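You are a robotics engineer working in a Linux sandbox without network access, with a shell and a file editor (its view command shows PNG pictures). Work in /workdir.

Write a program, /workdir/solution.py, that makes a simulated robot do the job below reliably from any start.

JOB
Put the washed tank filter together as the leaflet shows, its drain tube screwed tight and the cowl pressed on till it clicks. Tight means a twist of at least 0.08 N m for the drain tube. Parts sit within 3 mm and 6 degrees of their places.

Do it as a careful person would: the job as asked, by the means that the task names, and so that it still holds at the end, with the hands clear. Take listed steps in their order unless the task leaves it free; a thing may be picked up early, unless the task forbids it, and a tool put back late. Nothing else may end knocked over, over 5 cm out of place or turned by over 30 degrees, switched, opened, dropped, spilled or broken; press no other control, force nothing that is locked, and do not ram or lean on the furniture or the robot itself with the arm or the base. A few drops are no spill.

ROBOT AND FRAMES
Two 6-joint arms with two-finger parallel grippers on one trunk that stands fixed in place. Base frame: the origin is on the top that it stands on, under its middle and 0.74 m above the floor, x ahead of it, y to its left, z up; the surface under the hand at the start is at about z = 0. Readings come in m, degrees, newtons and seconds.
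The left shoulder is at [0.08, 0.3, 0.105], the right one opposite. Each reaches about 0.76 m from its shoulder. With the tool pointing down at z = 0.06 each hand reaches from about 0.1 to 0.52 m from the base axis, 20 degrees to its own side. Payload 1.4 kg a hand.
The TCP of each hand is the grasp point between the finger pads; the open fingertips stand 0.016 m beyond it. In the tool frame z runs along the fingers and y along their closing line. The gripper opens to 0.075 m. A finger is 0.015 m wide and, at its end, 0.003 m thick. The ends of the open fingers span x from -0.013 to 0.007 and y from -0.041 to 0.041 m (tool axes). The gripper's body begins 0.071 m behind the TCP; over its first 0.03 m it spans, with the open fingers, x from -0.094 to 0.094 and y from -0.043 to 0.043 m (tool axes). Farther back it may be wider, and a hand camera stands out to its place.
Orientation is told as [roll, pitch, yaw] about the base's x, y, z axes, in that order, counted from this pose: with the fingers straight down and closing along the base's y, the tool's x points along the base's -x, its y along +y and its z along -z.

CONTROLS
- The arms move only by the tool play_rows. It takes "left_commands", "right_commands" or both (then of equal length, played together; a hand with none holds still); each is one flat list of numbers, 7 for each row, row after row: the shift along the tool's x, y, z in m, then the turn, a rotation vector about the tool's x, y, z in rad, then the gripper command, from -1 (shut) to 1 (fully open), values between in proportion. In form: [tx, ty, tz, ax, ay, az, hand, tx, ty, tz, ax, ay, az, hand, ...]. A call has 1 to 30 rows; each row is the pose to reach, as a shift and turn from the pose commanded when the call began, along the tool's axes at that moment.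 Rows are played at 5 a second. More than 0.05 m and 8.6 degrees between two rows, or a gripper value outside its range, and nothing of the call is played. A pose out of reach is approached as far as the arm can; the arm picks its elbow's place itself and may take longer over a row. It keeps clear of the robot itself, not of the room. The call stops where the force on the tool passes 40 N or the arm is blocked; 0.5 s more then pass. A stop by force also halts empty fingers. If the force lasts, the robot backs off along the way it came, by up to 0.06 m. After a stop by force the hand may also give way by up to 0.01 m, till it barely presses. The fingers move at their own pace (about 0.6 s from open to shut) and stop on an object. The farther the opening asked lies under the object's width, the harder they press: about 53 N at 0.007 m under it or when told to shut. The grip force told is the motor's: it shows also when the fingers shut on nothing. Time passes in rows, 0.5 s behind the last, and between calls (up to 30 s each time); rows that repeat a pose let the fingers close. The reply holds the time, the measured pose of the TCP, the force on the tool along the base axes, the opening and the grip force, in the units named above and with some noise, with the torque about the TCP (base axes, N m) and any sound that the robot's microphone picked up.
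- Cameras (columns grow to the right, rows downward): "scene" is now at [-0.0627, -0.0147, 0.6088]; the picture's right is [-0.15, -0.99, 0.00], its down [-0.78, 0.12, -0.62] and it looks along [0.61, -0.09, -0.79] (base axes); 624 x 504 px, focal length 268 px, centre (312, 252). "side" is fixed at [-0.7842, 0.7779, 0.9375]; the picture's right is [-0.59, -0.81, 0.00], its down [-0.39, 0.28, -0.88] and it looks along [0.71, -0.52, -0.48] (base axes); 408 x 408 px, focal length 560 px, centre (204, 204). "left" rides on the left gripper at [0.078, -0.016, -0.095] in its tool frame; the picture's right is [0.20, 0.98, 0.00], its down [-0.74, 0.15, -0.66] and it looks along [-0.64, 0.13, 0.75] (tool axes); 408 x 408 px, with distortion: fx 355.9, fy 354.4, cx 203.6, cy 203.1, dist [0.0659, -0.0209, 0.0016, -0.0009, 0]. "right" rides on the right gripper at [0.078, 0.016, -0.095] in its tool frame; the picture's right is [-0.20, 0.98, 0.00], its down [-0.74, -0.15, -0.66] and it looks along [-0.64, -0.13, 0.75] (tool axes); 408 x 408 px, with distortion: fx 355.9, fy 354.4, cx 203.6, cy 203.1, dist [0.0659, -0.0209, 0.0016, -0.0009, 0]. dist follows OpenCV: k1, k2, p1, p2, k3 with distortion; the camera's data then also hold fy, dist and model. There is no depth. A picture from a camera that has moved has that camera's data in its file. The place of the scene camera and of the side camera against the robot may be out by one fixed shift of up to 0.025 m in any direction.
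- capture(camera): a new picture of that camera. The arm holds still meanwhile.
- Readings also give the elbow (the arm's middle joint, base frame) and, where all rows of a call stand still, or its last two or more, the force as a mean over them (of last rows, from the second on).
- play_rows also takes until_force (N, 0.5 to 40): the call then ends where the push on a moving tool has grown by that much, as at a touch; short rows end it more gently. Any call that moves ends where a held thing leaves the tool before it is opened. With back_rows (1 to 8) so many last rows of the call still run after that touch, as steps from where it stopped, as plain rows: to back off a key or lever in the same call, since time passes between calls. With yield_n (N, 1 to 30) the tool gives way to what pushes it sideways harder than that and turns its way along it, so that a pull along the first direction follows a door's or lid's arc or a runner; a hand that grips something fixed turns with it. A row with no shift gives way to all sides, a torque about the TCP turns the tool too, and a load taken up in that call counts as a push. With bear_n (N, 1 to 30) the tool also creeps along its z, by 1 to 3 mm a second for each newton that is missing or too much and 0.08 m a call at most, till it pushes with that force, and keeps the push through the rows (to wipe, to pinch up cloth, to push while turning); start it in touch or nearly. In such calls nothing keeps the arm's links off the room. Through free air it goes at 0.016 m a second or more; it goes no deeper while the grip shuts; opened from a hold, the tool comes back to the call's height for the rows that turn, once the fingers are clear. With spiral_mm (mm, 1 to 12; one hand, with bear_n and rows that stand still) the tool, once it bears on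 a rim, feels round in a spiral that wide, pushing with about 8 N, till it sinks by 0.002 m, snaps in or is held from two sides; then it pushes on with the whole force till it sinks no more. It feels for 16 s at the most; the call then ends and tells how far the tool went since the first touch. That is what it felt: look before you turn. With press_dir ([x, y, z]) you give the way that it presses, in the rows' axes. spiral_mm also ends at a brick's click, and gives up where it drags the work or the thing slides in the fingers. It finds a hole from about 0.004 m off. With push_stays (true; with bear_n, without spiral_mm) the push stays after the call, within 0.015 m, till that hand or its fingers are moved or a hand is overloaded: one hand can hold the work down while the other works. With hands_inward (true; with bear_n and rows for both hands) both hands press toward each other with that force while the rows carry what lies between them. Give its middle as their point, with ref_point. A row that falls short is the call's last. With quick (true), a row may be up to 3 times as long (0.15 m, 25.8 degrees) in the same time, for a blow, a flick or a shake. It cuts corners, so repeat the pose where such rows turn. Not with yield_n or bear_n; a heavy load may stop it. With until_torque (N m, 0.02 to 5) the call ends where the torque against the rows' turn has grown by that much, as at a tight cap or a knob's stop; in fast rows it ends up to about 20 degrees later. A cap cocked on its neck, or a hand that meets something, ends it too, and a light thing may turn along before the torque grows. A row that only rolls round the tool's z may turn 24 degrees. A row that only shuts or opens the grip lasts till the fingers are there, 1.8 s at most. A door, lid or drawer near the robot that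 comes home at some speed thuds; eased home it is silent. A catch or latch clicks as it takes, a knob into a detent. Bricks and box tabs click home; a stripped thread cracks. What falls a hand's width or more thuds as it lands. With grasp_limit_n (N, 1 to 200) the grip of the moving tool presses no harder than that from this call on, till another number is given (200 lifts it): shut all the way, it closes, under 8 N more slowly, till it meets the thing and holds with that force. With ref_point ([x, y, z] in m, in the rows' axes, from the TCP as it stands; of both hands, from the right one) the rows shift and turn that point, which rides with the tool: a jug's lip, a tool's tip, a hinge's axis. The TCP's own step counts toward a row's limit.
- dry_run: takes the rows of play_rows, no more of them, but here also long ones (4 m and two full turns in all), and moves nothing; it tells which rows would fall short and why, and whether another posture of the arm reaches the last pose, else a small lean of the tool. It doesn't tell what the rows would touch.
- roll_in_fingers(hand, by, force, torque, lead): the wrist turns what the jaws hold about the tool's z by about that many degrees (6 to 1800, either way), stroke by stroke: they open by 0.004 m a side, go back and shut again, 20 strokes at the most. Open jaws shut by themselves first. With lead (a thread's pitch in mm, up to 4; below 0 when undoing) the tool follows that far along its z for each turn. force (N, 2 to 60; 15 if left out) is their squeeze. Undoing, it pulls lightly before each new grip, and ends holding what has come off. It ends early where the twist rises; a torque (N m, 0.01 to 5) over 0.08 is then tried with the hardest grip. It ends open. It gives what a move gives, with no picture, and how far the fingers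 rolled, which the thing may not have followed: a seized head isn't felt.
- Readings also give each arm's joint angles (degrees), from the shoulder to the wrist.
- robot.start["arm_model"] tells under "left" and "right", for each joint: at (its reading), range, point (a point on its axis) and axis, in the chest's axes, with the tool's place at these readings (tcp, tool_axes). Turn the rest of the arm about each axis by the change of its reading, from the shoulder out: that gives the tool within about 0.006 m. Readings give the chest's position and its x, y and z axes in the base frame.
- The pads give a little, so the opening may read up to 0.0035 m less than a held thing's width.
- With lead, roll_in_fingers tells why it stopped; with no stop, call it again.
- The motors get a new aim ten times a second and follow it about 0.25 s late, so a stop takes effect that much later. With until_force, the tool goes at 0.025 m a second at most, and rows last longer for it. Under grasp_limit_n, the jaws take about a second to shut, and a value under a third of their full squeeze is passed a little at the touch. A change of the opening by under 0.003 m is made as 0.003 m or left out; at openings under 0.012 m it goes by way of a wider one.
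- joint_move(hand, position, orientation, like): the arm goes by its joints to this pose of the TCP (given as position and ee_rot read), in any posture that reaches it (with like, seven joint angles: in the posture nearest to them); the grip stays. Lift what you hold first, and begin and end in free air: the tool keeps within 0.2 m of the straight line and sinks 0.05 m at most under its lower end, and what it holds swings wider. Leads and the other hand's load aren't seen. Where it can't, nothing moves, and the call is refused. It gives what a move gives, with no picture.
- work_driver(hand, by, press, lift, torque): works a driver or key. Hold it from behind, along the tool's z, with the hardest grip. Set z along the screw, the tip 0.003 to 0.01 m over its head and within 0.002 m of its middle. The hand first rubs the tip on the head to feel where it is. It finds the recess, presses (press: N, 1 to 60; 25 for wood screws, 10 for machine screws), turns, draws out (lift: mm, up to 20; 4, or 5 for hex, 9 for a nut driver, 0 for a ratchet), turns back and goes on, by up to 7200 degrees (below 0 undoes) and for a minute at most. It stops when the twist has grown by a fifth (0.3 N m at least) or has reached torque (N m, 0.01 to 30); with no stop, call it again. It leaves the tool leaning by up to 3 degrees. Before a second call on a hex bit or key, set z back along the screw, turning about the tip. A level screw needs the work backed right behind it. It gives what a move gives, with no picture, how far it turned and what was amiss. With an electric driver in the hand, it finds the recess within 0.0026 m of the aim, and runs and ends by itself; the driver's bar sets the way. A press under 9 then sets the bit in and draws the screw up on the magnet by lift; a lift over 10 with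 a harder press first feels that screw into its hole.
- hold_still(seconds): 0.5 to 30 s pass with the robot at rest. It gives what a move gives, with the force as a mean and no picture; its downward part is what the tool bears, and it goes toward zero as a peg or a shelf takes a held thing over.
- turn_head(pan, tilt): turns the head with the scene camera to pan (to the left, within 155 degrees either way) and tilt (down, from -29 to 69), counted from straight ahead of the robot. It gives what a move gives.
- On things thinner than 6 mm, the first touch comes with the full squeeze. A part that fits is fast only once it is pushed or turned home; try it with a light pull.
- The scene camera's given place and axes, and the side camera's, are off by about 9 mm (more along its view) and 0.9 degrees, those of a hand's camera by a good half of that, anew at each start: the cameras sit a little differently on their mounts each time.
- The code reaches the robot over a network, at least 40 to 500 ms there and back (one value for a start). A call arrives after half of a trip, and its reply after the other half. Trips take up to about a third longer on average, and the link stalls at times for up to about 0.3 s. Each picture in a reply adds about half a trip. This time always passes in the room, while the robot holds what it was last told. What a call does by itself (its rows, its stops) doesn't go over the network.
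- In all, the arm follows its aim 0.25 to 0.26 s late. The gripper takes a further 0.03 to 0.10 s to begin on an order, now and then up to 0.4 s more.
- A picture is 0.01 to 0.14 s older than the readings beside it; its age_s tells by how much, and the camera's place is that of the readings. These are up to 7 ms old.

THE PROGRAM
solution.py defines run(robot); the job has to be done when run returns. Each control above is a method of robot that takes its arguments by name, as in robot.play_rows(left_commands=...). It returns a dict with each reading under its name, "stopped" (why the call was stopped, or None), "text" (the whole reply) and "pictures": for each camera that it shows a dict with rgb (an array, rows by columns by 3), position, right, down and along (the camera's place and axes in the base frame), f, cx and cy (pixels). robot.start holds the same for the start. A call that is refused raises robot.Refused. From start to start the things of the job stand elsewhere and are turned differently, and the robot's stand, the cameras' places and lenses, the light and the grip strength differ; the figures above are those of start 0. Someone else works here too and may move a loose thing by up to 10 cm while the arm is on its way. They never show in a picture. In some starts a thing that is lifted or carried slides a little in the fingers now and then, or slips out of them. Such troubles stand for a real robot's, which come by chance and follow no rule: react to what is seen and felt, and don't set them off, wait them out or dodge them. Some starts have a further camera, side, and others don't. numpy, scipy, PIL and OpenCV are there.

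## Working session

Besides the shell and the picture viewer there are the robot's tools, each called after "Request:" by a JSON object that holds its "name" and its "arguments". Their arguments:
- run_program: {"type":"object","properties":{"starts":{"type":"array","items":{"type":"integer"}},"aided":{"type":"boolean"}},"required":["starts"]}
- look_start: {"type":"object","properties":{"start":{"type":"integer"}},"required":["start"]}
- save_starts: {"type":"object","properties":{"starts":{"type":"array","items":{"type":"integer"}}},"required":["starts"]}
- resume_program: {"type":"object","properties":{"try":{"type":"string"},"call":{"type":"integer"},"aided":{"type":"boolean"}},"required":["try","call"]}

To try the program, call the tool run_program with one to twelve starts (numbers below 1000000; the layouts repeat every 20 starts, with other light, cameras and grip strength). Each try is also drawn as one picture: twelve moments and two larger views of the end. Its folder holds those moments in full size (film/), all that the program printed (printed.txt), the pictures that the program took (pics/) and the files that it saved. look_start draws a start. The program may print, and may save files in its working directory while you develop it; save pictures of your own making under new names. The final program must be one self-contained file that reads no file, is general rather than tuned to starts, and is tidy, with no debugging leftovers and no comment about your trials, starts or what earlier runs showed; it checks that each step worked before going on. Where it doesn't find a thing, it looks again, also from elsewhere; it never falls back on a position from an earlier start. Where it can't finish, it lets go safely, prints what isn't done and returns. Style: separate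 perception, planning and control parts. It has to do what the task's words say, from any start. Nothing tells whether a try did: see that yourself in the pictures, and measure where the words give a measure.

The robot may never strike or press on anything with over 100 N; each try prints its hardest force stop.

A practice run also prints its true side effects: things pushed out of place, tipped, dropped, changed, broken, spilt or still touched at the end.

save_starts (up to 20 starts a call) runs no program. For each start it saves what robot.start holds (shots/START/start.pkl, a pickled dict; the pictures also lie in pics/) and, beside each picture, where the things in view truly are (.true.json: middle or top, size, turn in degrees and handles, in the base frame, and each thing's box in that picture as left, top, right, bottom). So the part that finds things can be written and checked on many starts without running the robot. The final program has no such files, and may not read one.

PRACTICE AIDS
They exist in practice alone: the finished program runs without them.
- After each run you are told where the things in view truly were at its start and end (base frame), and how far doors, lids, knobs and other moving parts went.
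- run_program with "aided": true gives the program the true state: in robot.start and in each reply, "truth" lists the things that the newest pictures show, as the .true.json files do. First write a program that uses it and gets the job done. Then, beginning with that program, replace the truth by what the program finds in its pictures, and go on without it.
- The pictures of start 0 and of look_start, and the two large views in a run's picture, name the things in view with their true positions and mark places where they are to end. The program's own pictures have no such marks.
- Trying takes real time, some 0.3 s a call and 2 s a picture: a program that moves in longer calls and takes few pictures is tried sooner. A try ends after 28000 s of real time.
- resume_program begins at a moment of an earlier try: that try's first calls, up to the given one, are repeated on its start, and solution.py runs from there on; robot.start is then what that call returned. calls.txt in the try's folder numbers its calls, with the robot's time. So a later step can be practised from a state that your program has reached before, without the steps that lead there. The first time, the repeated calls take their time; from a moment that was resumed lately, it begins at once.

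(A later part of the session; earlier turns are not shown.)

View /tmp/s.png

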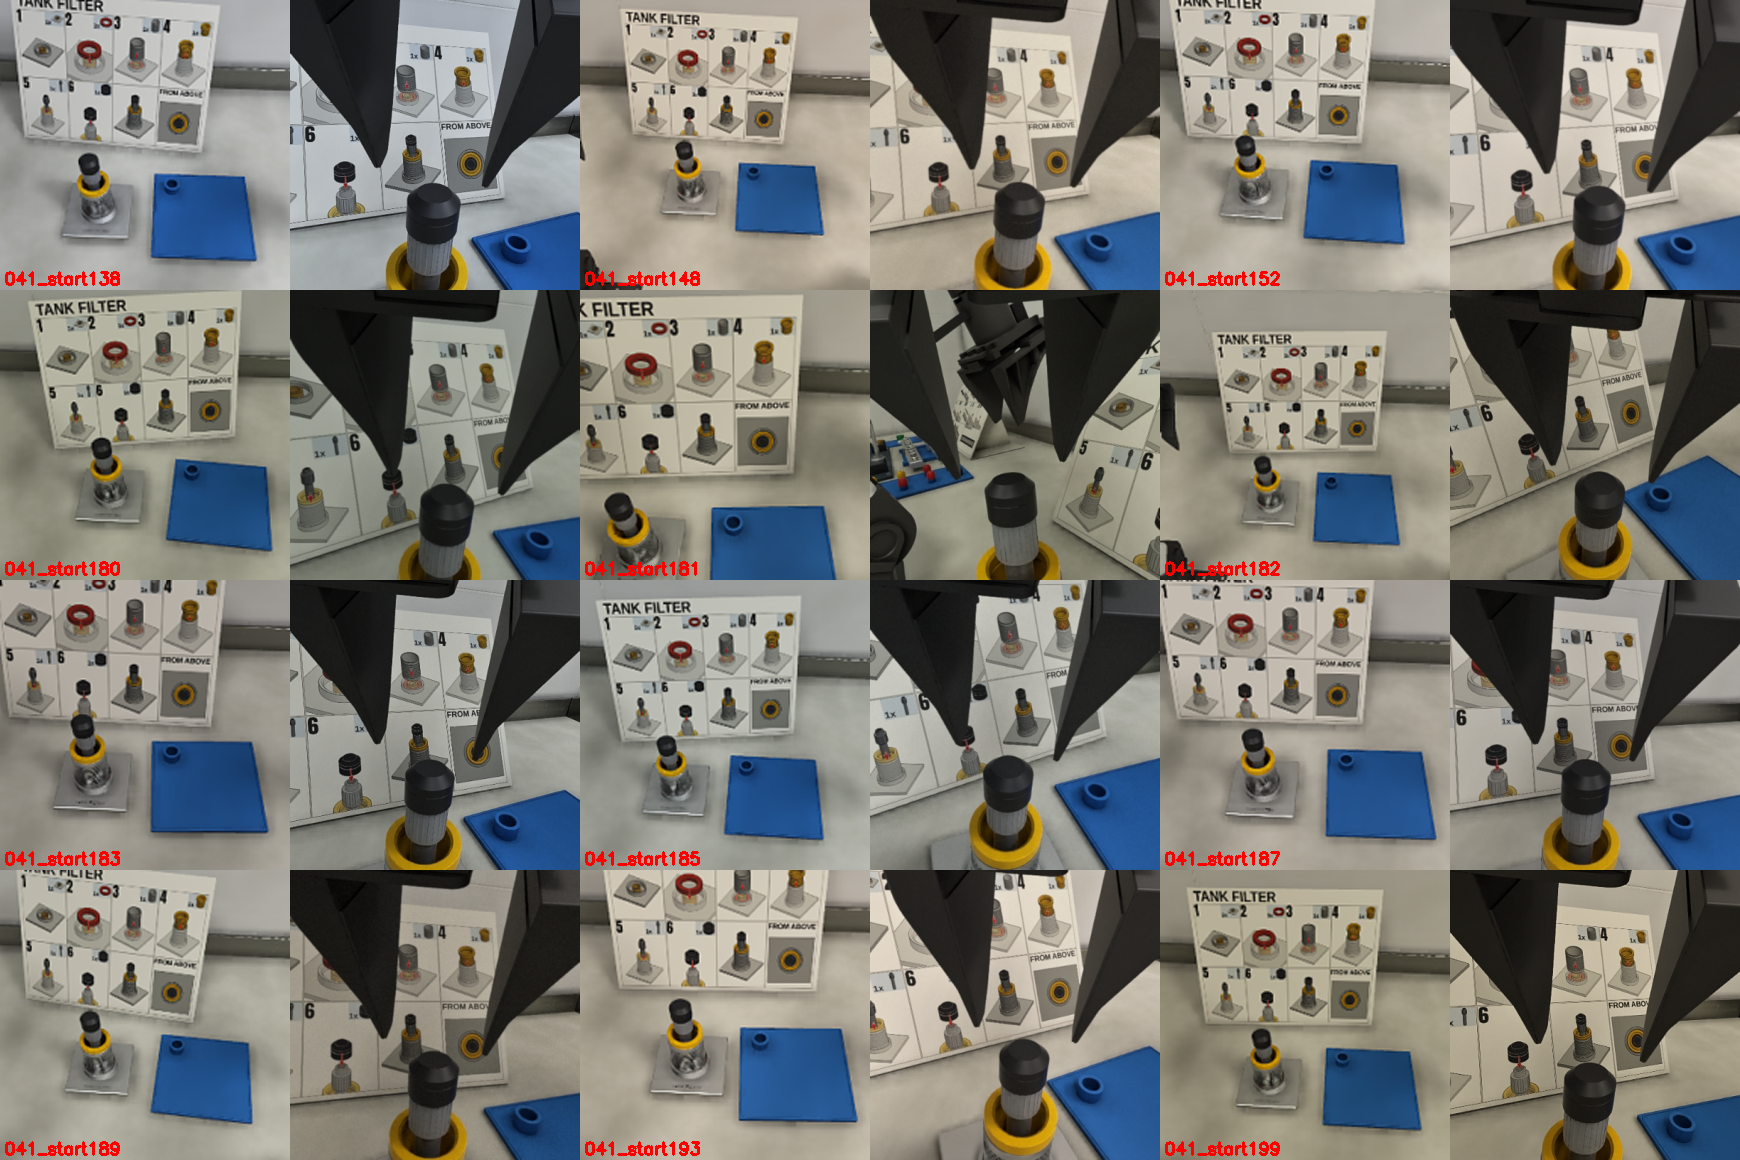

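```bash
cd /workdir && cat tools/offer_log.py; cat tools/p.sh; W=190 tools/p.sh 041_start193 180 335
```

```text
# offer_log.py RUN_start from to : foot before/after each downward feel
import re,sys,glob
d=glob.glob(f'/workdir/runs/{sys.argv[1]}*')[0]; a,b=map(int,sys.argv[2:4]); n=0; last={}; prev=''; pend=None
for l in open(d+'/trace.txt'):
    m=re.search(r'#(\d+)',l); n=int(m[1]) if m else n
    if not a<=n<=b: continue
    l=re.sub(r'\s+',' ',l).replace('[ ','[').replace(' ]',']')
    m=re.match(r' (tube|basket) on sump (\[.*?\]) axis (\[.*?\])',l)
    if m: last[m[1]]=m[2]+m[3]
    m=re.match(r' #\d+ \w+ (move|settle|press)\(\d+\) at \S+ \S+ \S+ miss \[(\S+ \S+ \S+).*? F (\[.*?\])',l)
    if m or l.startswith('==') or l.startswith('Set'):
        if pend: print('      after',last.get('tube'),'basket',last.get('basket')); pend=None
        if not m: print(l); continue
        if m[1]=='press' or m[1]=='move' and prev=='settle': print(f'#{n}',m[1],'before',last.get('tube'),'miss',m[2],'F',m[3]); pend=1
        prev=m[1]
#!/bin/bash
# p.sh RUN from to [nolook]
d=$(ls -d /workdir/runs/$1* | head -1); f=$(ls $d/trace.txt $d/printed.txt 2>/dev/null | tail -1)
awk -v a=$2 -v b=$3 '{ if (match($0,/#[0-9]+/)) n=substr($0,RSTART+1,RLENGTH-1)+0; if (n>=a && n<=b) print }' $f | { if [ -n "$4" ]; then grep -v ' look '; else cat; fi; } | sed 's/ \/ right_mean.*//; s/  */ /g; s/\[ /[/g; s/ \]/]/g' | cut -c1-${W:-200}
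 #180 look left corr [-0.13 0.07 -0.15]: basket q0.65 n112 s2 | board q0.90 n92 s2 | sump q0.46 n163 s0 | tube q0.63 n63 s0 | mesh q0.72 n54 s0
 basket on sump [-0.51 -0.76 52.53] axis [0.58 -0.1] 
 mesh on sump [-0.46 0.06 22.4] axis [0.89 -0.32] 
 tube on sump [-1.19 -0.92 46.79] axis [0.02 0.14] in hand [113.53 -0.43 10.79] axis [-1. 0. -0.01]
 #181 look right corr [0.18 -0.26 0.41]: tube q0.89 n143 s1
 tube on sump [-0.97 -0.68 46.67] axis [-0.03 -0.05] in hand [114.06 -0.24 11.12] axis [-1. 0. -0.01]
== #181 enter tube (404s)
 #182 right move(1) at [298.37 138. 145.64] miss [-1.08 0.38 -1.81 -0.39 0.19 0.08] F [1.2, -0.3, -2.0] Tz 0.08 gap 28.5 29.8
 #183 look left corr [-0.03 0.16 -0.23]: basket q0.66 n113 s2 | board q0.90 n92 s5 | sump q0.47 n164 s1 | mesh q0.73 n56 s0 | tube q0.61 n53 s1
 basket on sump [-0.47 -0.73 52.55] axis [0.58 -0.11] 
 mesh on sump [-0.46 0.05 22.35] axis [0.89 -0.3] 
 tube on sump [-1.34 -0.44 31.5] axis [0.15 0.32] in hand [114.08 -0.24 11.09] axis [-1. 0. -0.01]
 #184 look right corr [1.24 -0.21 -0.25]: basket q0.79 n132 s8 | tube q0.82 n112 s0 | mesh!(0.47) q0.84 n55 s1
 basket on sump [-0.57 -0.68 52.55] axis [0.74 -0.19] 
 mesh on sump [-2.03 0.83 22.72] axis [0.96 -0.55] 
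 tube on sump [0.73 -1.42 31.19] axis [-0.4 0.57] in hand [114.13 -0.21 11.15] axis [-1. 0. -0.02]
 #188 right settle(4) at [300.19 137.95 144.93] miss [0.52 -0.02 -0.11 0.02 0.11 -0.11] F [-2.8, -4.2, -1.1] Tz 0.0 gap 28.5 30.0
 #189 look left corr [-0.15 -0.08 -0.19]: basket q0.63 n112 s5 | board q0.91 n92 s0 | sump q0.47 n163 s0 | mesh q0.70 n56 s0 | tube q0.62 n53 s0
 basket on sump [-0.53 -0.64 52.53] axis [0.72 -0.2] 
 mesh on sump [-1.93 0.94 22.73] axis [1.04 -0.53] 
 tube on sump [0.17 -0.08 30.14] axis [0.13 0.02] in hand [114.16 -0.2 11.1] axis [-1. 0. -0.02]
 #190 look right corr [-1.05 0.54 0.56]: basket q0.82 n131 s6 | tube q0.83 n110 s0 | mesh q0.87 n58 s3
 basket on sump [-0.56 -0.65 52.52] axis [0.76 -0.19] 
 mesh on sump [-1.71 0.82 22.75] axis [0.98 -0.52] 
 tube on sump [-0.7 0.59 30.72] axis [-0.01 -0.04] in hand [114.16 -0.21 11.13] axis [-1. 0. -0.02]
 #195 right settle(5) at [299.66 137.98 144.47] miss [-0.07 -0.05 -0.61 -0.16 0.01 0.02] F [1.8, -0.5, 0.0] Tz 0.04 gap 28.5 29.4
 #196 right move(1) at [300.89 138.75 141.77] miss [1.16 0.72 6.69 1.01 -0.55 0.01] F [-1.1, -0.7, -1.6] Tz -0.01 gap 28.5 29.3
 #197 look left corr [0.07 0.26 -0.1]: basket!(0.33) q0.74 n110 s0 | board q0.90 n90 s0 | sump q0.59 n147 s9 | mesh!(0.23) q0.69 n61 s6 | tube q0.54 n50 s0
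 basket on sump [-2.51 0.11 50.55] axis [0.73 0.28] 
 mesh on sump [-4.01 -0.3 21.86] axis [-0.8 0.8] 
 tube on sump [-6.71 3.38 28.18] axis [-0.46 -0.81] in hand [113.81 -0.23 10.47] axis [-1. 0. -0.01]
 #198 look right corr [1.17 -0.33 -0.46]: basket q0.84 n135 s19 | tube q0.79 n102 s1 | mesh!(0.75) q0.85 n71 s7
 basket on sump [-5.66 1.58 52.09] axis [1.39 0.25] 
 mesh on sump [-8.25 0.52 21.95] axis [1.39 0.36] 
 tube on sump [-3.68 2.54 27.22] axis [-0.61 -0.9] in hand [114.19 -0.19 11.02] axis [-1. 0. -0.01]
 #199 right move(1) at [305.03 138.49 144.28] miss [-1.98 0.72 -3.47 -0.17 0.4 0.61] F [-0.4, 0.1, -0.6] Tz -0.03 gap 28.5 30.0
 #200 look left corr [-0.04 -0.01 0.21]: basket q0.68 n112 s0 | board q0.90 n91 s3 | sump q0.57 n136 s2 | mesh q0.75 n64 s1 | tube q0.64 n51 s1
 basket on sump [-6.17 1.62 52.31] axis [1.29 0.14] 
 mesh on sump [-8.46 1.04 22.3] axis [1.2 0.17] 
 tube on sump [-3.69 0.57 29.17] axis [0.4 0.24] in hand [114.19 -0.18 11.01] axis [-1. 0. -0.01]
 #201 look right corr [-0.84 0.75 0.35]: basket q0.81 n128 s6 | tube q0.79 n107 s0 | mesh q0.83 n61 s1
 basket on sump [-6.1 1.57 52.28] axis [1.2 0.12] 
 mesh on sump [-8.51 1.07 22.28] axis [1.29 0.09] 
 tube on sump [-4.63 1.45 29.48] axis [0.4 0.12] in hand [114.24 -0.16 10.94] axis [-1. 0. -0.01]
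 #207 right settle(6) at [307.38 137.26 145.81] miss [-0.31 -0.45 0.52 0.22 0.02 -0.03] F [-0.9, -0.7, -0.6] Tz 0.01 gap 28.5 29.7
 #208 look left corr [-0.03 0.27 0.48]: basket!(0.20) q0.52 n109 s9 | board q0.90 n94 s1 | sump q0.59 n163 s7 | mesh q0.54 n88 s0 | tube q0.50 n48 s0
 basket on sump [-3.1 1.69 57.42] axis [4.46 -2.27] 
 mesh on sump [-8.38 0.98 22.24] axis [1.32 0.17] 
 tube on sump [-3.86 0.46 31.49] axis [-0.01 -0.27] in hand [114.22 -0.17 10.95] axis [-1. 0. -0.01]
 #209 look right corr [0.67 0.29 2.01]: basket!(0.33) q0.75 n176 s9 | tube q0.80 n102 s0
 basket on sump [-3.59 1.48 58.31] axis [9.07 -1.57] 
 tube on sump [-1.4 1.89 33.58] axis [-0.66 -0.37] in hand [114.2 -0.14 10.99] axis [-1. 0. -0.01]
 #212 right settle(3) at [310.92 136.47 145.23] miss [-0.11 0.03 0.02 0.07 -0.08 0.] F [0.4, -0.7, -1.3] Tz 0.06 gap 28.5 30.5
 #213 right move(1) at [310.25 136.77 142.93] miss [-0.78 0.34 7.72 1.09 -0.51 0.29] F [-0.9, -1.3, 3.8] Tz 0.09 gap 28.5 30.2
 #214 look left corr [-0.03 0.05 0.15]: basket q0.58 n114 s2 | board q0.91 n94 s0 | sump q0.60 n150 s1 | mesh!(0.44) q0.56 n93 s4 | tube q0.40 n43 s1
 basket on sump [-2.06 1.45 59.13] axis [9.09 -1.87] 
 mesh on sump [-8.48 -0.29 22.43] axis [2.84 2.52] 
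 tube on sump [0.11 -0.27 27.54] axis [-0.21 -0.58] in hand [114.48 -0.28 9.05] axis [-1. 0. -0.01]
 #215 look right corr [-0.36 0.38 1.98]: basket!(0.34) q0.72 n174 s7 | tube q0.80 n90 s2
 basket on sump [-2.03 1.33 59.53] axis [12.88 -1.86] 
 tube on sump [0.18 2.04 29.69] axis [-0.99 -1.13] in hand [114.38 -0.15 10.51] axis [-1. 0. -0.01]
 #216 right move(1) at [313.51 136.28 144.39] miss [-0.9 -1.15 -3.46 -0.2 0.56 0.05] F [1.4, 3.3, -0.9] Tz -0.03 gap 28.5 30.0
 #217 look left corr [-0.04 0.07 -0.05]: basket q0.60 n109 s4 | board q0.92 n92 s2 | sump q0.62 n152 s4 | mesh!(0.51) q0.62 n95 s8 | tube q0.33 n45 s2
 basket on sump [-1.54 -1.1 59.05] axis [13.29 -2.1] 
 mesh on sump [-8.74 0.41 22.69] axis [6.53 0.23] 
 tube on sump [0.44 -3.11 29.24] axis [0.93 0.1] in hand [114.33 -0.15 10.62] axis [-1. 0. -0.01]
 #218 look right corr [-0.73 0.47 -0.12]: basket!(0.39) q0.68 n184 s1 | tube q0.80 n89 s1
 basket on sump [-1.56 -1.17 58.99] axis [14.04 -3.47] 
 tube on sump [-0.06 -1.09 29.23] axis [0.76 0.1] in hand [114.21 -0.14 11.] axis [-1. 0. -0.02]
 #225 right settle(7) at [310.44 136.1 144.52] miss [-0.47 0.03 -0.62 0.02 0.09 0.25] F [0.1, 0.8, 0.4] Tz 0.07 gap 28.5 30.1
 #226 look left corr [0.09 -0.1 0.08]: basket q0.55 n110 s5 | board q0.91 n94 s1 | sump q0.60 n141 s2 | mesh q0.56 n97 s2 | tube q0.39 n46 s2
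 basket on sump [-1.29 0.68 59.35] axis [13.93 -3.09] 
 mesh on sump [-8.99 0.67 22.91] axis [6.66 0.47] 
 tube on sump [1.54 1.69 30.58] axis [-0.1 -0.02] in hand [114.21 -0.14 11.] axis [-1. 0. -0.02]
 #227 look right corr [-0.52 -0.92 -5.91]: basket!(0.34) q0.71 n176 s1 | tube q0.78 n95 s0 | mesh q0.42 n58 s7
 basket on sump [-1.42 1.61 53.04] axis [14.25 -1.21] 
 mesh on sump [-9.29 0.34 23.24] axis [6.51 0.87] 
 tube on sump [0.38 1.56 24.56] axis [0.35 0.64] in hand [114.17 -0.09 11.08] axis [-1. 0. -0.02]
 #229 right settle(2) at [310.49 135.13 145.15] miss [0.28 -0.48 0.02 0.06 -0.07 -0.02] F [-0.7, -0.1, -2.8] Tz 0.04 gap 28.5 29.9
 #230 right move(1) at [310.46 136.02 139.64] miss [0.25 0.42 4.51 0.83 -0.39 -0.14] F [-1.0, 0.8, -1.8] Tz -0.02 gap 28.5 29.9
 #231 look left corr [0.04 -0.01 -0.05]: basket q0.52 n100 s13 | board q0.91 n91 s0 | sump q0.29 n160 s10 | mesh q0.32 n89 s9 | tube q0.47 n36 s0
 basket on sump [-1.07 3.42 54.91] axis [13.83 -1.93] 
 mesh on sump [-10. 0.61 24.12] axis [6.12 1.06] 
 tube on sump [1.17 3.3 26.46] axis [-0.38 -0.64] in hand [113.99 0.07 10.29] axis [-1. -0. -0.01]
 #232 look right corr [-4.25 1.62 -0.36]: basket q0.72 n167 s20 | tube q0.82 n84 s16 | mesh q0.36 n80 s8
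 basket on sump [-1.95 5.37 57.3] axis [13.98 -2.2] 
 mesh on sump [-11.66 1.03 25.69] axis [5.66 1.37] 
 tube on sump [0.99 7.47 26.5] axis [-0.25 -1.29] in hand [113.32 -0.09 12.2] axis [-1. -0. -0.02]
 #233 right move(1) at [313.06 129.18 148.46] miss [1.28 0.26 1.21 0.23 -0.3 -0.11] F [0.5, 1.4, -1.8] Tz 0.06 gap 28.5 29.5
 #234 look left corr [-0.15 0.27 -0.07]: basket!(0.16) q0.54 n103 s4 | board q0.91 n87 s2 | sump q0.36 n135 s1 | mesh q0.18 n95 s9 | tube q0.55 n44 s0
 basket on sump [-1.64 4.77 59.43] axis [14.3 -4.55] 
 mesh on sump [-11.6 1.55 25.68] axis [5.72 1.1] 
 tube on sump [0.15 8.65 34.] axis [-0.21 -0.13] in hand [113.36 -0.1 11.99] axis [-1. -0. -0.02]
 #235 look right corr [1.04 -1.63 -3.19]: basket!(0.59) q0.76 n172 s6 | tube q0.77 n97 s2 | mesh q0.41 n58 s0
 basket on sump [-1.35 5.59 57.77] axis [11.54 -6.84] 
 mesh on sump [-11.62 1.82 25.72] axis [5.75 0.94] 
 tube on sump [0.68 6.07 30.49] axis [0.17 0.45] in hand [113.58 -0.09 11.79] axis [-1. -0. -0.02]
Setback: something holds the right hand back
== #238 recover (497s)
 #239 left open(1) at [147.94 222.94 212.07] F [0.7, 0.4, 0.1] Tz -0.03 gap 74.6 0.1
 #240 left move(1) at [133.06 233.47 248.35] miss [2.24 -1.05 0.58 0.13 -0.7 -0.19] F [2.2, 0.5, -0.8] Tz -0.01 gap 74.6 0.1
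 #241 right move(1) at [312.48 119.24 245.78] miss [2.26 -2.56 2.05 0.2 -0.56 -0.97] F [-0.8, -0.5, -0.2] Tz 0.01 gap 28.5 30.2
 #242 left travel(1) at [255.35 343.98 191.09] miss [-0.28 2.5 1.09 0.24 0.35 0.05] F [2.1, 2.5, 4.1] Tz -0.08 gap 74.6 0.1
 #244 right travel(2) at [256.23 -340.1 190.11] miss [0.6 1.58 0.11 0.49 -0.21 -0.25] F [-0.9, 1.6, -2.2] Tz -0.02 gap 28.5 30.0
 #245 look scene corr None: basket!(0.01) q0.56 n148 s21 | board q0.93 n162 s0 | sump q0.60 n114 s8 | mesh!(0.20) q0.41 n95 s9 | cowl q0.86 n57 s0
 #246 left travel(1) at [248.43 172.21 192.36] miss [0.09 -0.42 0.01 0.05 -0.47 0.43] F [1.8, -1.1, 2.1] Tz 0.05 gap 74.6 0.1
 #247 find basket st in left span 0.01 -> q0.88 [301.89 146.43 53.77] axis [0.64 -0.05] (0.3s)
 #247 look left corr [0.12 1.83 -0.05]: basket q0.49 n171 s5 | board q0.93 n59 s6 | sump q0.61 n143 s1 | mesh!(0.34) q0.69 n87 s9 | cowl q0.83 n26 s2 | basket* q0.88 n183 s0
 basket on sump [-0.85 -0.6 52.74] axis [0.64 -0.05] 
 mesh on sump [-5.06 1.18 26.7] axis [6.64 -1.92] 
 tube on sump [-142.06 -465.6 130.15] axis [0.88 -0.2 0.44] in hand [113.56 -0.09 11.83] axis [-1. -0. -0.02]
== #247 fit tube (516s)
== #247 put tube (516s)
 #248 left travel(1) at [257.93 339.05 190.99] miss [2.3 -2.43 0.99 -0.57 -0.08 -1.4] F [0.1, -1.2, 1.0] Tz -0.05 gap 74.6 0.0
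 #250 right travel(2) at [299.55 137.26 236.25] miss [1.77 -0.38 -4.25 -0.68 0.29 0.05] F [0.7, 1.6, -2.1] Tz -0.01 gap 28.5 30.3
 #251 look scene corr None: basket!(0.69) q0.79 n100 s2 | board q0.92 n84 s0 | sump q0.51 n141 s0 | cowl q0.87 n57 s0 | mesh q0.61 n48 s3
 #252 look right corr [0. 0. 0.01]: tube q0.88 n150 s3
 tube on sump [2.58 1.57 119.91] axis [-0.64 -1.06] in hand [114.91 -0.08 16.12] axis [-1. -0. -0.05]
 #254 left travel(2) at [151.86 221.35 211.87] miss [-0.37 -0.26 -1.12 -0.35 0.35 -0.52] F [1.1, 1.5, -1.4] Tz -0.03 gap 74.6 0.2
 #255 look left corr [-1.45 -0.18 0.17]: basket q0.75 n125 s2 | board q0.94 n101 s1 | sump q0.48 n153 s2 | tube q0.80 n99 s6 | mesh q0.66 n62 s0 | cowl q0.91 n42 s1
 basket on sump [1.37 -1.85 51.32] axis [0.9 -0.36] 
 mesh on sump [-4.29 0.65 25.25] axis [6.73 -2.02] 
 tube on sump [6.15 -0.32 119.46] axis [-0.66 -0.65] in hand [114.92 -0.08 15.8] axis [-1. -0. -0.05]
 #256 look right corr [0.05 0.03 0.04]: tube q0.88 n149 s1
 tube on sump [6.19 -0.32 119.44] axis [-0.7 -0.69] in hand [114.98 -0.08 15.81] axis [-1. 0. -0.05]
== #256 enter tube (528s)
 #257 right move(1) at [298.97 136.81 176.16] miss [-0.78 1.07 0.02 -0.12 -0.29 0.08] F [-0.3, -1.0, -0.1] Tz 0.02 gap 28.5 30.1
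 #258 look left corr [-0.07 0.02 -0.08]: basket q0.61 n110 s0 | board q0.92 n86 s0 | sump q0.48 n157 s0 | tube q0.75 n72 s0 | mesh q0.68 n63 s0
 basket on sump [1.4 -1.81 51.2] axis [0.89 -0.4] 
 mesh on sump [-4.24 0.68 25.19] axis [6.68 -2.07] 
 tube on sump [0.88 -1.6 58.18] axis [-0.2 0.29] in hand [114.99 -0.08 15.76] axis [-1. 0. -0.05]
 #259 look right corr [0.04 0.03 0.02]: tube q0.89 n149 s0
 tube on sump [0.91 -1.59 58.17] axis [-0.21 0.27] in hand [115.01 -0.08 15.77] axis [-1. 0. -0.05]
 #260 right settle(1) at [299.95 136.42 172.82] miss [0.12 0.57 -0.8 -0.17 0.05 0.14] F [1.0, 1.4, 3.0] Tz -0.03 gap 28.5 29.7
 #261 look left corr [-0.03 0. -0.07]: basket q0.59 n110 s0 | board q0.92 n87 s0 | sump q0.48 n157 s0 | tube q0.72 n70 s0 | mesh q0.70 n63 s0
 basket on sump [1.42 -1.81 51.12] axis [0.92 -0.4] 
 mesh on sump [-4.18 0.7 25.15] axis [6.64 -2.12] 
 tube on sump [1.58 -1.49 56.04] axis [0.05 0.15] in hand [115.01 -0.08 15.76] axis [-1. 0. -0.05]
 #262 look right corr [0.03 0.01 0.01]: tube q0.88 n149 s0
 tube on sump [1.6 -1.49 56.03] axis [0.05 0.14] in hand [115.02 -0.08 15.77] axis [-1. 0. -0.05]
 #262 right settle(0) at [300.07 136.5 173.04] miss [0.25 0.62 -0.57 -0.14 0.05 0.12] F [1.0, 1.4, 3.0] Tz -0.03 gap 28.5 29.7
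 #263 right move(1) at [299.23 136.5 161.63] miss [-0.59 0.62 -0.48 -0.15 0.01 -0.17] F [-0.3, -0.4, -1.9] Tz 0.02 gap 28.5 30.0
 #264 look left corr [-0.06 -0. -0.06]: basket q0.68 n110 s1 | board q0.92 n92 s4 | sump q0.49 n158 s2 | mesh q0.69 n62 s0 | tube q0.66 n60 s0
 basket on sump [1.47 -1.81 50.92] axis [0.89 -0.36] 
 mesh on sump [-4.14 0.7 25.11] axis [6.61 -2.14] 
 tube on sump [0.44 -2.77 44.23] axis [0.13 0.58] in hand [115.16 -0.25 14.63] axis [-1. 0. -0.04]
 #265 look right corr [0.23 -0.19 0.17]: tube q0.86 n147 s1 | basket q0.83 n32 s1
 basket on sump [1.42 -1.78 50.91] axis [0.93 -0.39] 
 tube on sump [0.86 -2.56 44.2] axis [-0.01 0.37] in hand [115.33 -0.02 15.08] axis [-1. -0. -0.05]
== #265 enter tube (539s)
 #266 right move(1) at [300.41 138.25 152.24] miss [1.87 0.23 1.94 0.05 -0.17 -0.29] F [0.7, 4.4, -1.3] Tz -0.08 gap 28.5 29.8
 #267 look left corr [0.32 -0.29 -0.31]: basket!(0.28) q0.79 n113 s0 | board q0.92 n92 s0 | sump q0.47 n147 s2 | mesh q0.75 n56 s1 | tube q0.62 n56 s0
 basket on sump [1.22 -0.14 49.78] axis [0.81 0.04] 
 mesh on sump [-4.07 0.79 25.07] axis [6.57 -2.22] 
 tube on sump [1.55 0.3 34.25] axis [-0.14 0.05] in hand [115.34 -0.02 15.07] axis [-1. 0. -0.05]
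 #268 look right corr [-0.24 0.16 0.03]: basket q0.93 n71 s6 | tube q0.82 n130 s0 | mesh q0.05 n39 s0
 basket on sump [1.37 -0.92 49.58] axis [1.28 0.67] 
 tube on sump [1.23 0.78 34.33] axis [-0.22 -0.03] in hand [115.32 -0.03 15.14] axis [-1. 0. -0.05]
 #272 right settle(4) at [298.93 137.84 147.79] miss [-0.34 0.14 -0.06 0.07 -0.06 0.15] F [0.0, 0.0, 0.2] Tz 0.02 gap 28.5 30.3
 #273 look left corr [0.08 0.14 -0.17]: basket q0.78 n111 s2 | board q0.92 n91 s0 | sump q0.49 n158 s0 | mesh q0.74 n58 s0 | tube q0.58 n53 s1
 basket on sump [1.42 -1. 49.47] axis [1.18 0.65] 
 mesh on sump [-4.05 0.84 25.09] axis [6.54 -2.23] 
 tube on sump [0.13 0.42 30.99] axis [-0.14 -0.13] in hand [115.29 -0.03 15.18] axis [-1. -0. -0.05]
 #274 look right corr [1.26 -0.51 -0.28]: basket q0.84 n84 s8 | tube q0.80 n122 s0 | mesh q0.04 n41 s0
 basket on sump [1.3 -1.07 49.51] axis [1.24 0.79] 
 tube on sump [1.45 -0.26 30.63] axis [-0.18 -0.11] in hand [115.37 -0.02 15.12] axis [-1. 0. -0.05]
 #276 right settle(2) at [299.47 137.53 147.86] miss [0.33 -0.31 -0.07 -0. -0.01 -0.16] F [0.7, 1.6, -0.5] Tz -0.01 gap 28.5 29.9
 #277 right move(1) at [299.15 137.96 142.09] miss [0.01 0.12 4.16 0.51 -0.39 -0.06] F [0.9, 1.2, -0.1] Tz -0.01 gap 28.5 30.3
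 #278 look left corr [0.05 -0.05 -0.12]: basket q0.78 n111 s3 | board q0.92 n90 s1 | sump q0.49 n158 s0 | mesh q0.73 n56 s0 | tube q0.56 n49 s0
 basket on sump [1.24 -1.04 49.37] axis [1.18 0.75] 
 mesh on sump [-4.03 0.89 25.09] axis [6.5 -2.24] 
 tube on sump [0.69 0.85 24.85] axis [-0.4 -0.36] in hand [115.28 -0.15 14.79] axis [-1. 0. -0.04]
 #279 look right corr [0.49 -0.25 0.14]: basket q0.79 n109 s3 | tube q0.74 n112 s1 | mesh q0.10 n46 s0
 basket on sump [1.29 -1. 49.35] axis [1.12 0.67] 
 tube on sump [1.23 0.96 24.77] axis [-0.45 -0.54] in hand [115.48 -0.04 15.12] axis [-1. 0. -0.05]
 #280 right move(1) at [299.7 138.48 142.22] miss [0.57 0.57 4.14 0.55 -0.33 -0.12] F [0.4, 0.8, -1.8] Tz 0.02 gap 28.5 29.4
 pressed: tip [3.24 6.81 138.75] F [0.05, -0.67, 4.6] [0.0, -0.7, 3.9] T [-0.11, 0.04, -0.02] lag [-0.05 1.36 1.15 4.01 -0.07 0.05]
 pressed: tip [2.92 6.92 140.53] F None [0.6, 0.4, -1.8] T [0.02, 0.01, 0.04] lag [-0.06 0.19 0.01 -0. -0.06 0.06]
 #282 right press(2) at [298.88 138.59 142.52] miss [-0.25 0.67 4.44 0.87 -0.63 -0.01] F [0.6, 0.4, -1.8] Tz 0.04 gap 28.5 30.0
 #283 look left corr [0.02 -0.08 -0.08]: basket q0.76 n109 s4 | board q0.92 n89 s1 | sump q0.50 n158 s0 | mesh q0.71 n55 s2 | tube q0.52 n50 s0
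 basket on sump [1.26 -0.87 49.33] axis [1.06 0.65] 
 mesh on sump [-4.01 0.93 25.09] axis [6.5 -2.23] 
 tube on sump [0.92 2.08 25.22] axis [-0.69 -0.79] in hand [115.43 -0.18 14.72] axis [-1. 0. -0.05]
 #284 look right corr [0.58 -0.8 -0.25]: basket q0.87 n102 s2 | tube q0.76 n112 s0 | mesh q0.11 n47 s0
 basket on sump [1.3 -0.87 49.31] axis [1.03 0.64] 
 tube on sump [1.74 1.89 24.98] axis [-0.72 -0.92] in hand [115.39 -0.09 15.49] axis [-1. 0. -0.05]
 pressed: tip [2.89 6.12 137.05] F [-0.58, -1.79, 8.26] [-0.5, -2.2, 8.4] T [-0.09, 0.08, 0.05] lag [-0.11 2.7 2.19 7.23 -0.21 0.12]
 pressed: tip [2.92 6.07 139.73] F None [0.1, -1.4, 2.5] T [-0.06, 0.08, -0.06] lag [-0.01 0.15 -0.1 0.49 -0.01 0.12]
 #286 right press(2) at [298.87 137.77 141.71] miss [-0.23 -0.05 3.65 1.04 -0.89 -0.1] F [0.1, -1.4, 2.5] Tz -0.06 gap 28.5 30.1
 #287 look left corr [0.03 -0.04 -0.08]: basket q0.78 n110 s2 | board q0.92 n88 s1 | sump q0.51 n158 s0 | mesh q0.71 n55 s1 | tube q0.53 n49 s0
 basket on sump [1.25 -0.74 49.32] axis [1. 0.6] 
 mesh on sump [-4. 0.97 25.09] axis [6.5 -2.22] 
 tube on sump [1.48 1.72 24.94] axis [-0.88 -0.89] in hand [115.24 -0.2 14.94] axis [-1. 0. -0.05]
 #288 look right corr [0.25 -0.39 0.12]: basket q0.86 n103 s1 | tube q0.78 n111 s0 | mesh q0.10 n46 s0
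 basket on sump [1.29 -0.75 49.29] axis [0.98 0.6] 
 tube on sump [1.83 1.75 24.9] axis [-0.9 -1.02] in hand [115.38 -0.14 15.36] axis [-1. 0. -0.05]
Setback: the tube doesn't go home
== #288 recover (577s)
 #289 left open(1) at [151.1 220.32 212.07] F [-0.2, 0.8, -0.6] Tz -0.03 gap 74.6 0.1
 #290 left move(1) at [133.88 232.71 248.91] miss [-0.22 0.69 1.12 0.16 -0.18 -0.26] F [1.6, 2.7, -3.3] Tz -0.07 gap 74.6 0.1
 #291 right move(1) at [299.52 137.05 238.62] miss [0.29 -0.39 -0.94 0.02 -0.14 -0.09] F [-1.0, -1.4, -0.3] Tz 0.0 gap 28.5 29.9
 #292 left travel(1) at [254.68 345.74 190.03] miss [-0.95 4.25 0.03 0. 0. 0.56] F [0.1, 3.2, 0.4] Tz -0.06 gap 74.6 0.0
 #294 right travel(2) at [255.11 -341.6 189.65] miss [-0.52 0.09 -0.35 0.6 -0.71 -0.37] F [0.8, 2.0, -0.1] Tz -0.05 gap 28.5 29.6
 #295 look scene corr None: board q0.94 n162 s0 | basket!(0.66) q0.87 n124 s2 | sump q0.52 n160 s0 | mesh!(0.46) q0.58 n87 s3 | cowl q0.85 n57 s0
 #296 left travel(1) at [248.85 169.61 192.2] miss [0.06 -3.39 1.07 -0.34 -0.24 0.13] F [-1.1, 0.9, -0.7] Tz 0.01 gap 74.6 0.0
 #297 look left corr [2.77 0.09 -1.28]: basket q0.91 n184 s10 | board q0.92 n68 s5 | sump q0.48 n162 s1 | mesh!(0.51) q0.72 n61 s3 | cowl q0.90 n31 s0
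 basket on sump [-0.87 1.46 50.27] axis [0.47 0.66] 
 mesh on sump [-2.81 1.39 25.58] axis [4.18 -0.91] 
 tube on sump [-143.54 -466.2 124.62] axis [0.86 -0.19 0.47] in hand [115.39 -0.14 15.36] axis [-1. 0. -0.05]
== #297 fit tube (594s)
 #298 left travel(1) at [256.68 338.49 190.5] miss [1.05 -2.99 0.5 -0.27 -0.01 -1.2] F [0.6, 0.1, -0.5] Tz -0.07 gap 74.6 0.2
 #299 right travel(1) at [346.36 -240.09 47.9] miss [0.15 -0.17 0.13 -0.07 -0.14 0.06] F [-0.8, 0.0, -1.0] Tz 0.02 gap 28.5 29.4
 #300 right move(1) at [342.63 -239.09 24.9] miss [-3.59 0.83 1.13 0.14 0.75 0.16] F [-6.1, -1.3, -0.2] Tz -0.01 gap 28.5 30.1
 #301 right open(1) at [344.6 -238.88 24.47] F [-0.8, -1.1, 0.1] Tz -0.01 gap 45.4 0.0
 #302 right move(1) at [344.01 -237.51 79.07] miss [-0.81 0.93 -0.4 0. 0.18 -0.1] F [-3.3, 0.1, -2.0] Tz 0.0 gap 45.4 0.1
== #302 locate tube (601s)
 #303 right travel(1) at [256.13 -341.54 190.05] miss [0.5 0.14 0.05 0.05 0.34 0.3] F [0.0, -0.4, -0.4] Tz 0.05 gap 45.4 0.1
 #304 look scene corr None: board q0.94 n162 s0 | basket q0.86 n126 s0 | sump q0.52 n161 s0 | mesh!(0.41) q0.59 n62 s2 | cowl q0.87 n57 s0
 #304 find tube up,ly,le,st,pe in scene span 0.50 -> q0.65 [224.7 -236.12 10.05] axis [1. -0.01 0.05] (17.9s)
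 #305 right travel(1) at [277.49 -239.14 95.01] miss [-0.27 -1.26 0.64 0.04 -0.07 -0.47] F [-1.6, -1.1, -0.3] Tz -0.04 gap 45.4 0.0
 #306 look right corr [0.46 1.14 0.13]: tube q0.72 n176 s3
 #306 find tube up,ly,le,st,pe in right span 0.04 -> q0.69 [225.19 -237.13 10.56] axis [1. -0.01 0.04] (4.4s)
 #307 right travel(1) at [282.98 -248.51 93.48] miss [-0.57 1.03 -0.66 -0.07 0.07 0.15] F [0.4, -1.0, 0.9] Tz 0.03 gap 45.4 0.1
 #308 look right corr [-0.09 0.81 0.65]: board q0.99 n62 s1 | tube q0.51 n174 s1
 #308 find tube up,ly,le,st,pe in right span 0.04 -> q0.00 (4.0s)
 #309 look scene corr None: board q0.95 n162 s0 | basket q0.85 n123 s0 | sump q0.53 n164 s0 | tube q0.60 n70 s0 | mesh q0.59 n59 s0 | cowl q0.87 n57 s0
GRASP tube lying right cost 3.5 tilt 90 h 110 q [12. 14. 112. 52. 2. 13.] home 0.6s
 #310 right open(1) at [283.02 -248.44 93.96] F [-1.6, 0.0, -0.4] Tz -0.01 gap 45.4 0.1
 #311 right travel(1) at [333.53 -235.58 80.43] miss [1.61 0.08 0.04 -0.04 -0.25 0.11] F [-1.5, -0.5, -0.3] Tz -0.07 gap 45.4 0.1
 #312 look right corr [-0.4 0.2 -0.22]: tube q0.63 n139 s0
 #313 right move(1) at [332.35 -237.2 39.21] miss [-1.25 -0.65 -0.19 0.08 0.15 0.06] F [-1.4, -0.3, -0.1] Tz 0.03 gap 45.4 0.0
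 #314 look right corr [-0.42 0.49 -0.26]: tube q0.68 n199 s3
 #315 right move(1) at [334.31 -237.09 25.2] miss [-0.01 -0.23 -0.12 0.02 0.2 -0.01] F [-1.6, -1.4, 0.8] Tz -0.03 gap 45.4 0.1
 #315 right settle(0) at [334.31 -237.09 25.2] miss [-0.01 -0.23 -0.12 0.02 0.2 -0.01] F [-1.6, -1.4, 0.8] Tz -0.03 gap 45.4 0.1
 #316 look right corr [-0.32 -0.43 0.02]: tube q0.68 n222 s4
 #317 right grasp(1) at [334.21 -237.6 25.72] F [-2.0, -0.3, -0.2] Tz 0.02 gap 28.8 32.9
 #318 look right corr [-0.02 0. 0.03]: tube q0.74 n144 s0
 tube on sump [-78.61 -382.01 10.44] axis [1. -0.02 0.03] in hand [109.68 0.76 10.36] axis [-1. -0.01 0.]
 #319 play_rows {} -> STOP stopped in row 6 (right hand): the held thing left the tool; the commanded pose is now the measured one | HEARD None
Setback: the part slipped out of the fingers
== #319 recover (654s)
 #320 right open(1) at [335.47 -237.29 62.35] F [0.0, 0.4, 0.4] Tz -0.03 gap 0.0 12.2
 #321 right move(1) at [332.7 -236.56 117.1] miss [-0.77 -0.34 -0.2 0. -0.03 0.] F [-2.3, -0.5, -1.1] Tz -0.02 gap 0.0 12.1
 #322 right travel(1) at [257.12 -341.29 189.14] miss [1.49 0.39 -0.86 -0.09 0.24 0.17] F [-1.3, 0.7, -2.8] Tz -0.04 gap 0.0 12.7
 #323 look scene corr None: board q0.93 n162 s0 | basket q0.84 n124 s0 | sump q0.53 n164 s0 | mesh q0.58 n56 s0 | cowl q0.85 n57 s0
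 #324 right open(1) at [257.17 -341.19 189.11] F [0.1, -0.1, -2.4] Tz 0.05 gap 74.9 0.0
 #325 left travel(1) at [247.82 174.88 192.57] miss [0.49 1.96 -0.72 0.02 -0.14 0.66] F [1.8, -1.3, 2.0] Tz 0.1 gap 74.6 0.2
 #326 look left corr [0.84 -0.15 -0.25]: basket q0.90 n178 s2 | board q0.93 n61 s1 | sump q0.49 n168 s0 | mesh!(0.57) q0.71 n70 s3 | cowl q0.90 n29 s0
 basket on sump [-1.19 1.47 50.4] axis [0.72 0.69] 
 mesh on sump [-3.33 1.4 22.47] axis [1.34 0.73] 
== #326 locate tube (659s)
 #327 left travel(1) at [256.54 338.57 190.66] miss [0.91 -2.91 0.66 -0.15 0.05 -1.28] F [0.8, -0.1, 0.7] Tz -0.06 gap 74.6 0.1
 #328 look scene corr None: basket q0.86 n129 s0 | board q0.94 n162 s0 | sump q0.52 n160 s0 | cowl q0.86 n57 s0 | mesh!(0.42) q0.61 n48 s2
 #328 find tube up,ly,le,st,pe in scene span 0.50 -> q0.62 [224.56 -236.99 10.18] axis [1. -0.01 0.05] (16.2s)
 #329 right travel(1) at [277.32 -238.59 95.29] miss [-0.29 -0.01 0.57 0.06 0. 0.05] F [5.1, 0.5, 1.9] Tz -0.09 gap 74.9 0.1
 #330 look right corr [0.39 0.65 0.62]: tube q0.72 n178 s0 | board q0.98 n20 s2
 #330 find tube up,ly,le,st,pe in right span 0.04 -> q0.68 [224.86 -236.31 10.92] axis [1. -0.01 0.04] (4.1s)
 #331 right travel(1) at [283.72 -248.9 95.2] miss [0.49 0.16 0.33 -0.13 -0.25 -0.21] F [1.0, 0.1, 0.7] Tz -0.03 gap 74.9 0.1
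 #332 look right corr [-0.08 -0.06 0.02]: board q0.93 n104 s0 | tube q0.51 n175 s1
 #332 find tube up,ly,le,st,pe in right span 0.04 -> q0.00 (3.8s)
== #332 fit tube (697s)
 #333 look scene corr None: basket q0.85 n129 s0 | board q0.95 n162 s0 | sump q0.52 n168 s0 | cowl q0.88 n57 s0 | tube q0.63 n56 s2 | mesh q0.62 n48 s0
GRASP tube lying right cost 6.5 tilt 90 h 110 q [12. 14. 112. 52. 1. 12.] home 0.6s
 #334 right open(1) at [283.34 -249.34 95.66] F [0.1, 1.0, 0.3] Tz -0.04 gap 47.0 0.0
 #335 right travel(1) at [333.68 -236.66 79.2] miss [-0.02 0.05 0.18 0.15 -0.1 0.25] F [1.0, -0.6, 0.6] Tz 0.0 gap 47.0 0.0
```

```bash
cd /workdir && cat tools/vq.py; cat tools/t_look.py; python tools/vq.py 3 600 041_start193:189 041_start193:197 041_start193:200 041_start193:208 041_start193:217 041_start193:258
```

```text
import cv2,numpy as np,sys,glob
# vq.py cols width run:n[f][c] ...  first overlay at or after call n (f: the find one; s: scene, cropped; h: a hand's)
cols=int(sys.argv[1]); W=int(sys.argv[2]); ims=[]
for a in sys.argv[3:]:
    run,n=a.split(':'); run=sorted(glob.glob(f"/workdir/runs/{run}*"))[0]; k=int(n.rstrip('fsh'))
    fs=[f for f in sorted(glob.glob(run+'/v*.jpg')) if int(f.split('/')[-1][1:4])>=k and ('f' in n)==f.endswith('_f.jpg') and ('s' not in n or 'scene' in f) and ('h' not in n or 'scene' not in f)]
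    f=fs[0]; im=cv2.imread(f)
    if 'scene' in f: im=im[130:490,190:550]
    im=cv2.resize(im,(W,W),interpolation=cv2.INTER_AREA if im.shape[0]>W else cv2.INTER_CUBIC); cv2.putText(im,run[-2:]+':'+f.split('/')[-1][1:-4],(4,16),0,.55,(0,0,255),2); ims.append(im)
while len(ims)%cols: ims.append(ims[0]*0)
cv2.imwrite('/tmp/s.png',np.vstack([np.hstack(ims[i:i+cols]) for i in range(0,len(ims),cols)]))
# t_look.py run:n...  replay Scout.look with the present code
exec(open('/workdir/tools/ld.py').read())
import sys,glob,os
os.chdir('/tmp')
class R:
    def capture(s,camera): return dict(pictures={camera:s.pic})
for spec in sys.argv[1:]:
    run,n=spec.split(':'); d,cam,pic=pickle.load(open(glob.glob(f'/workdir/runs/{run}*/w{int(n):03d}.pkl')[0],'rb'))
    w=thaw(d); r=R(); r.pic=pic; LOG['pic']=pic; LOG['n']=int(n); s=Scout(r,w,{}); s._read(cam)
```

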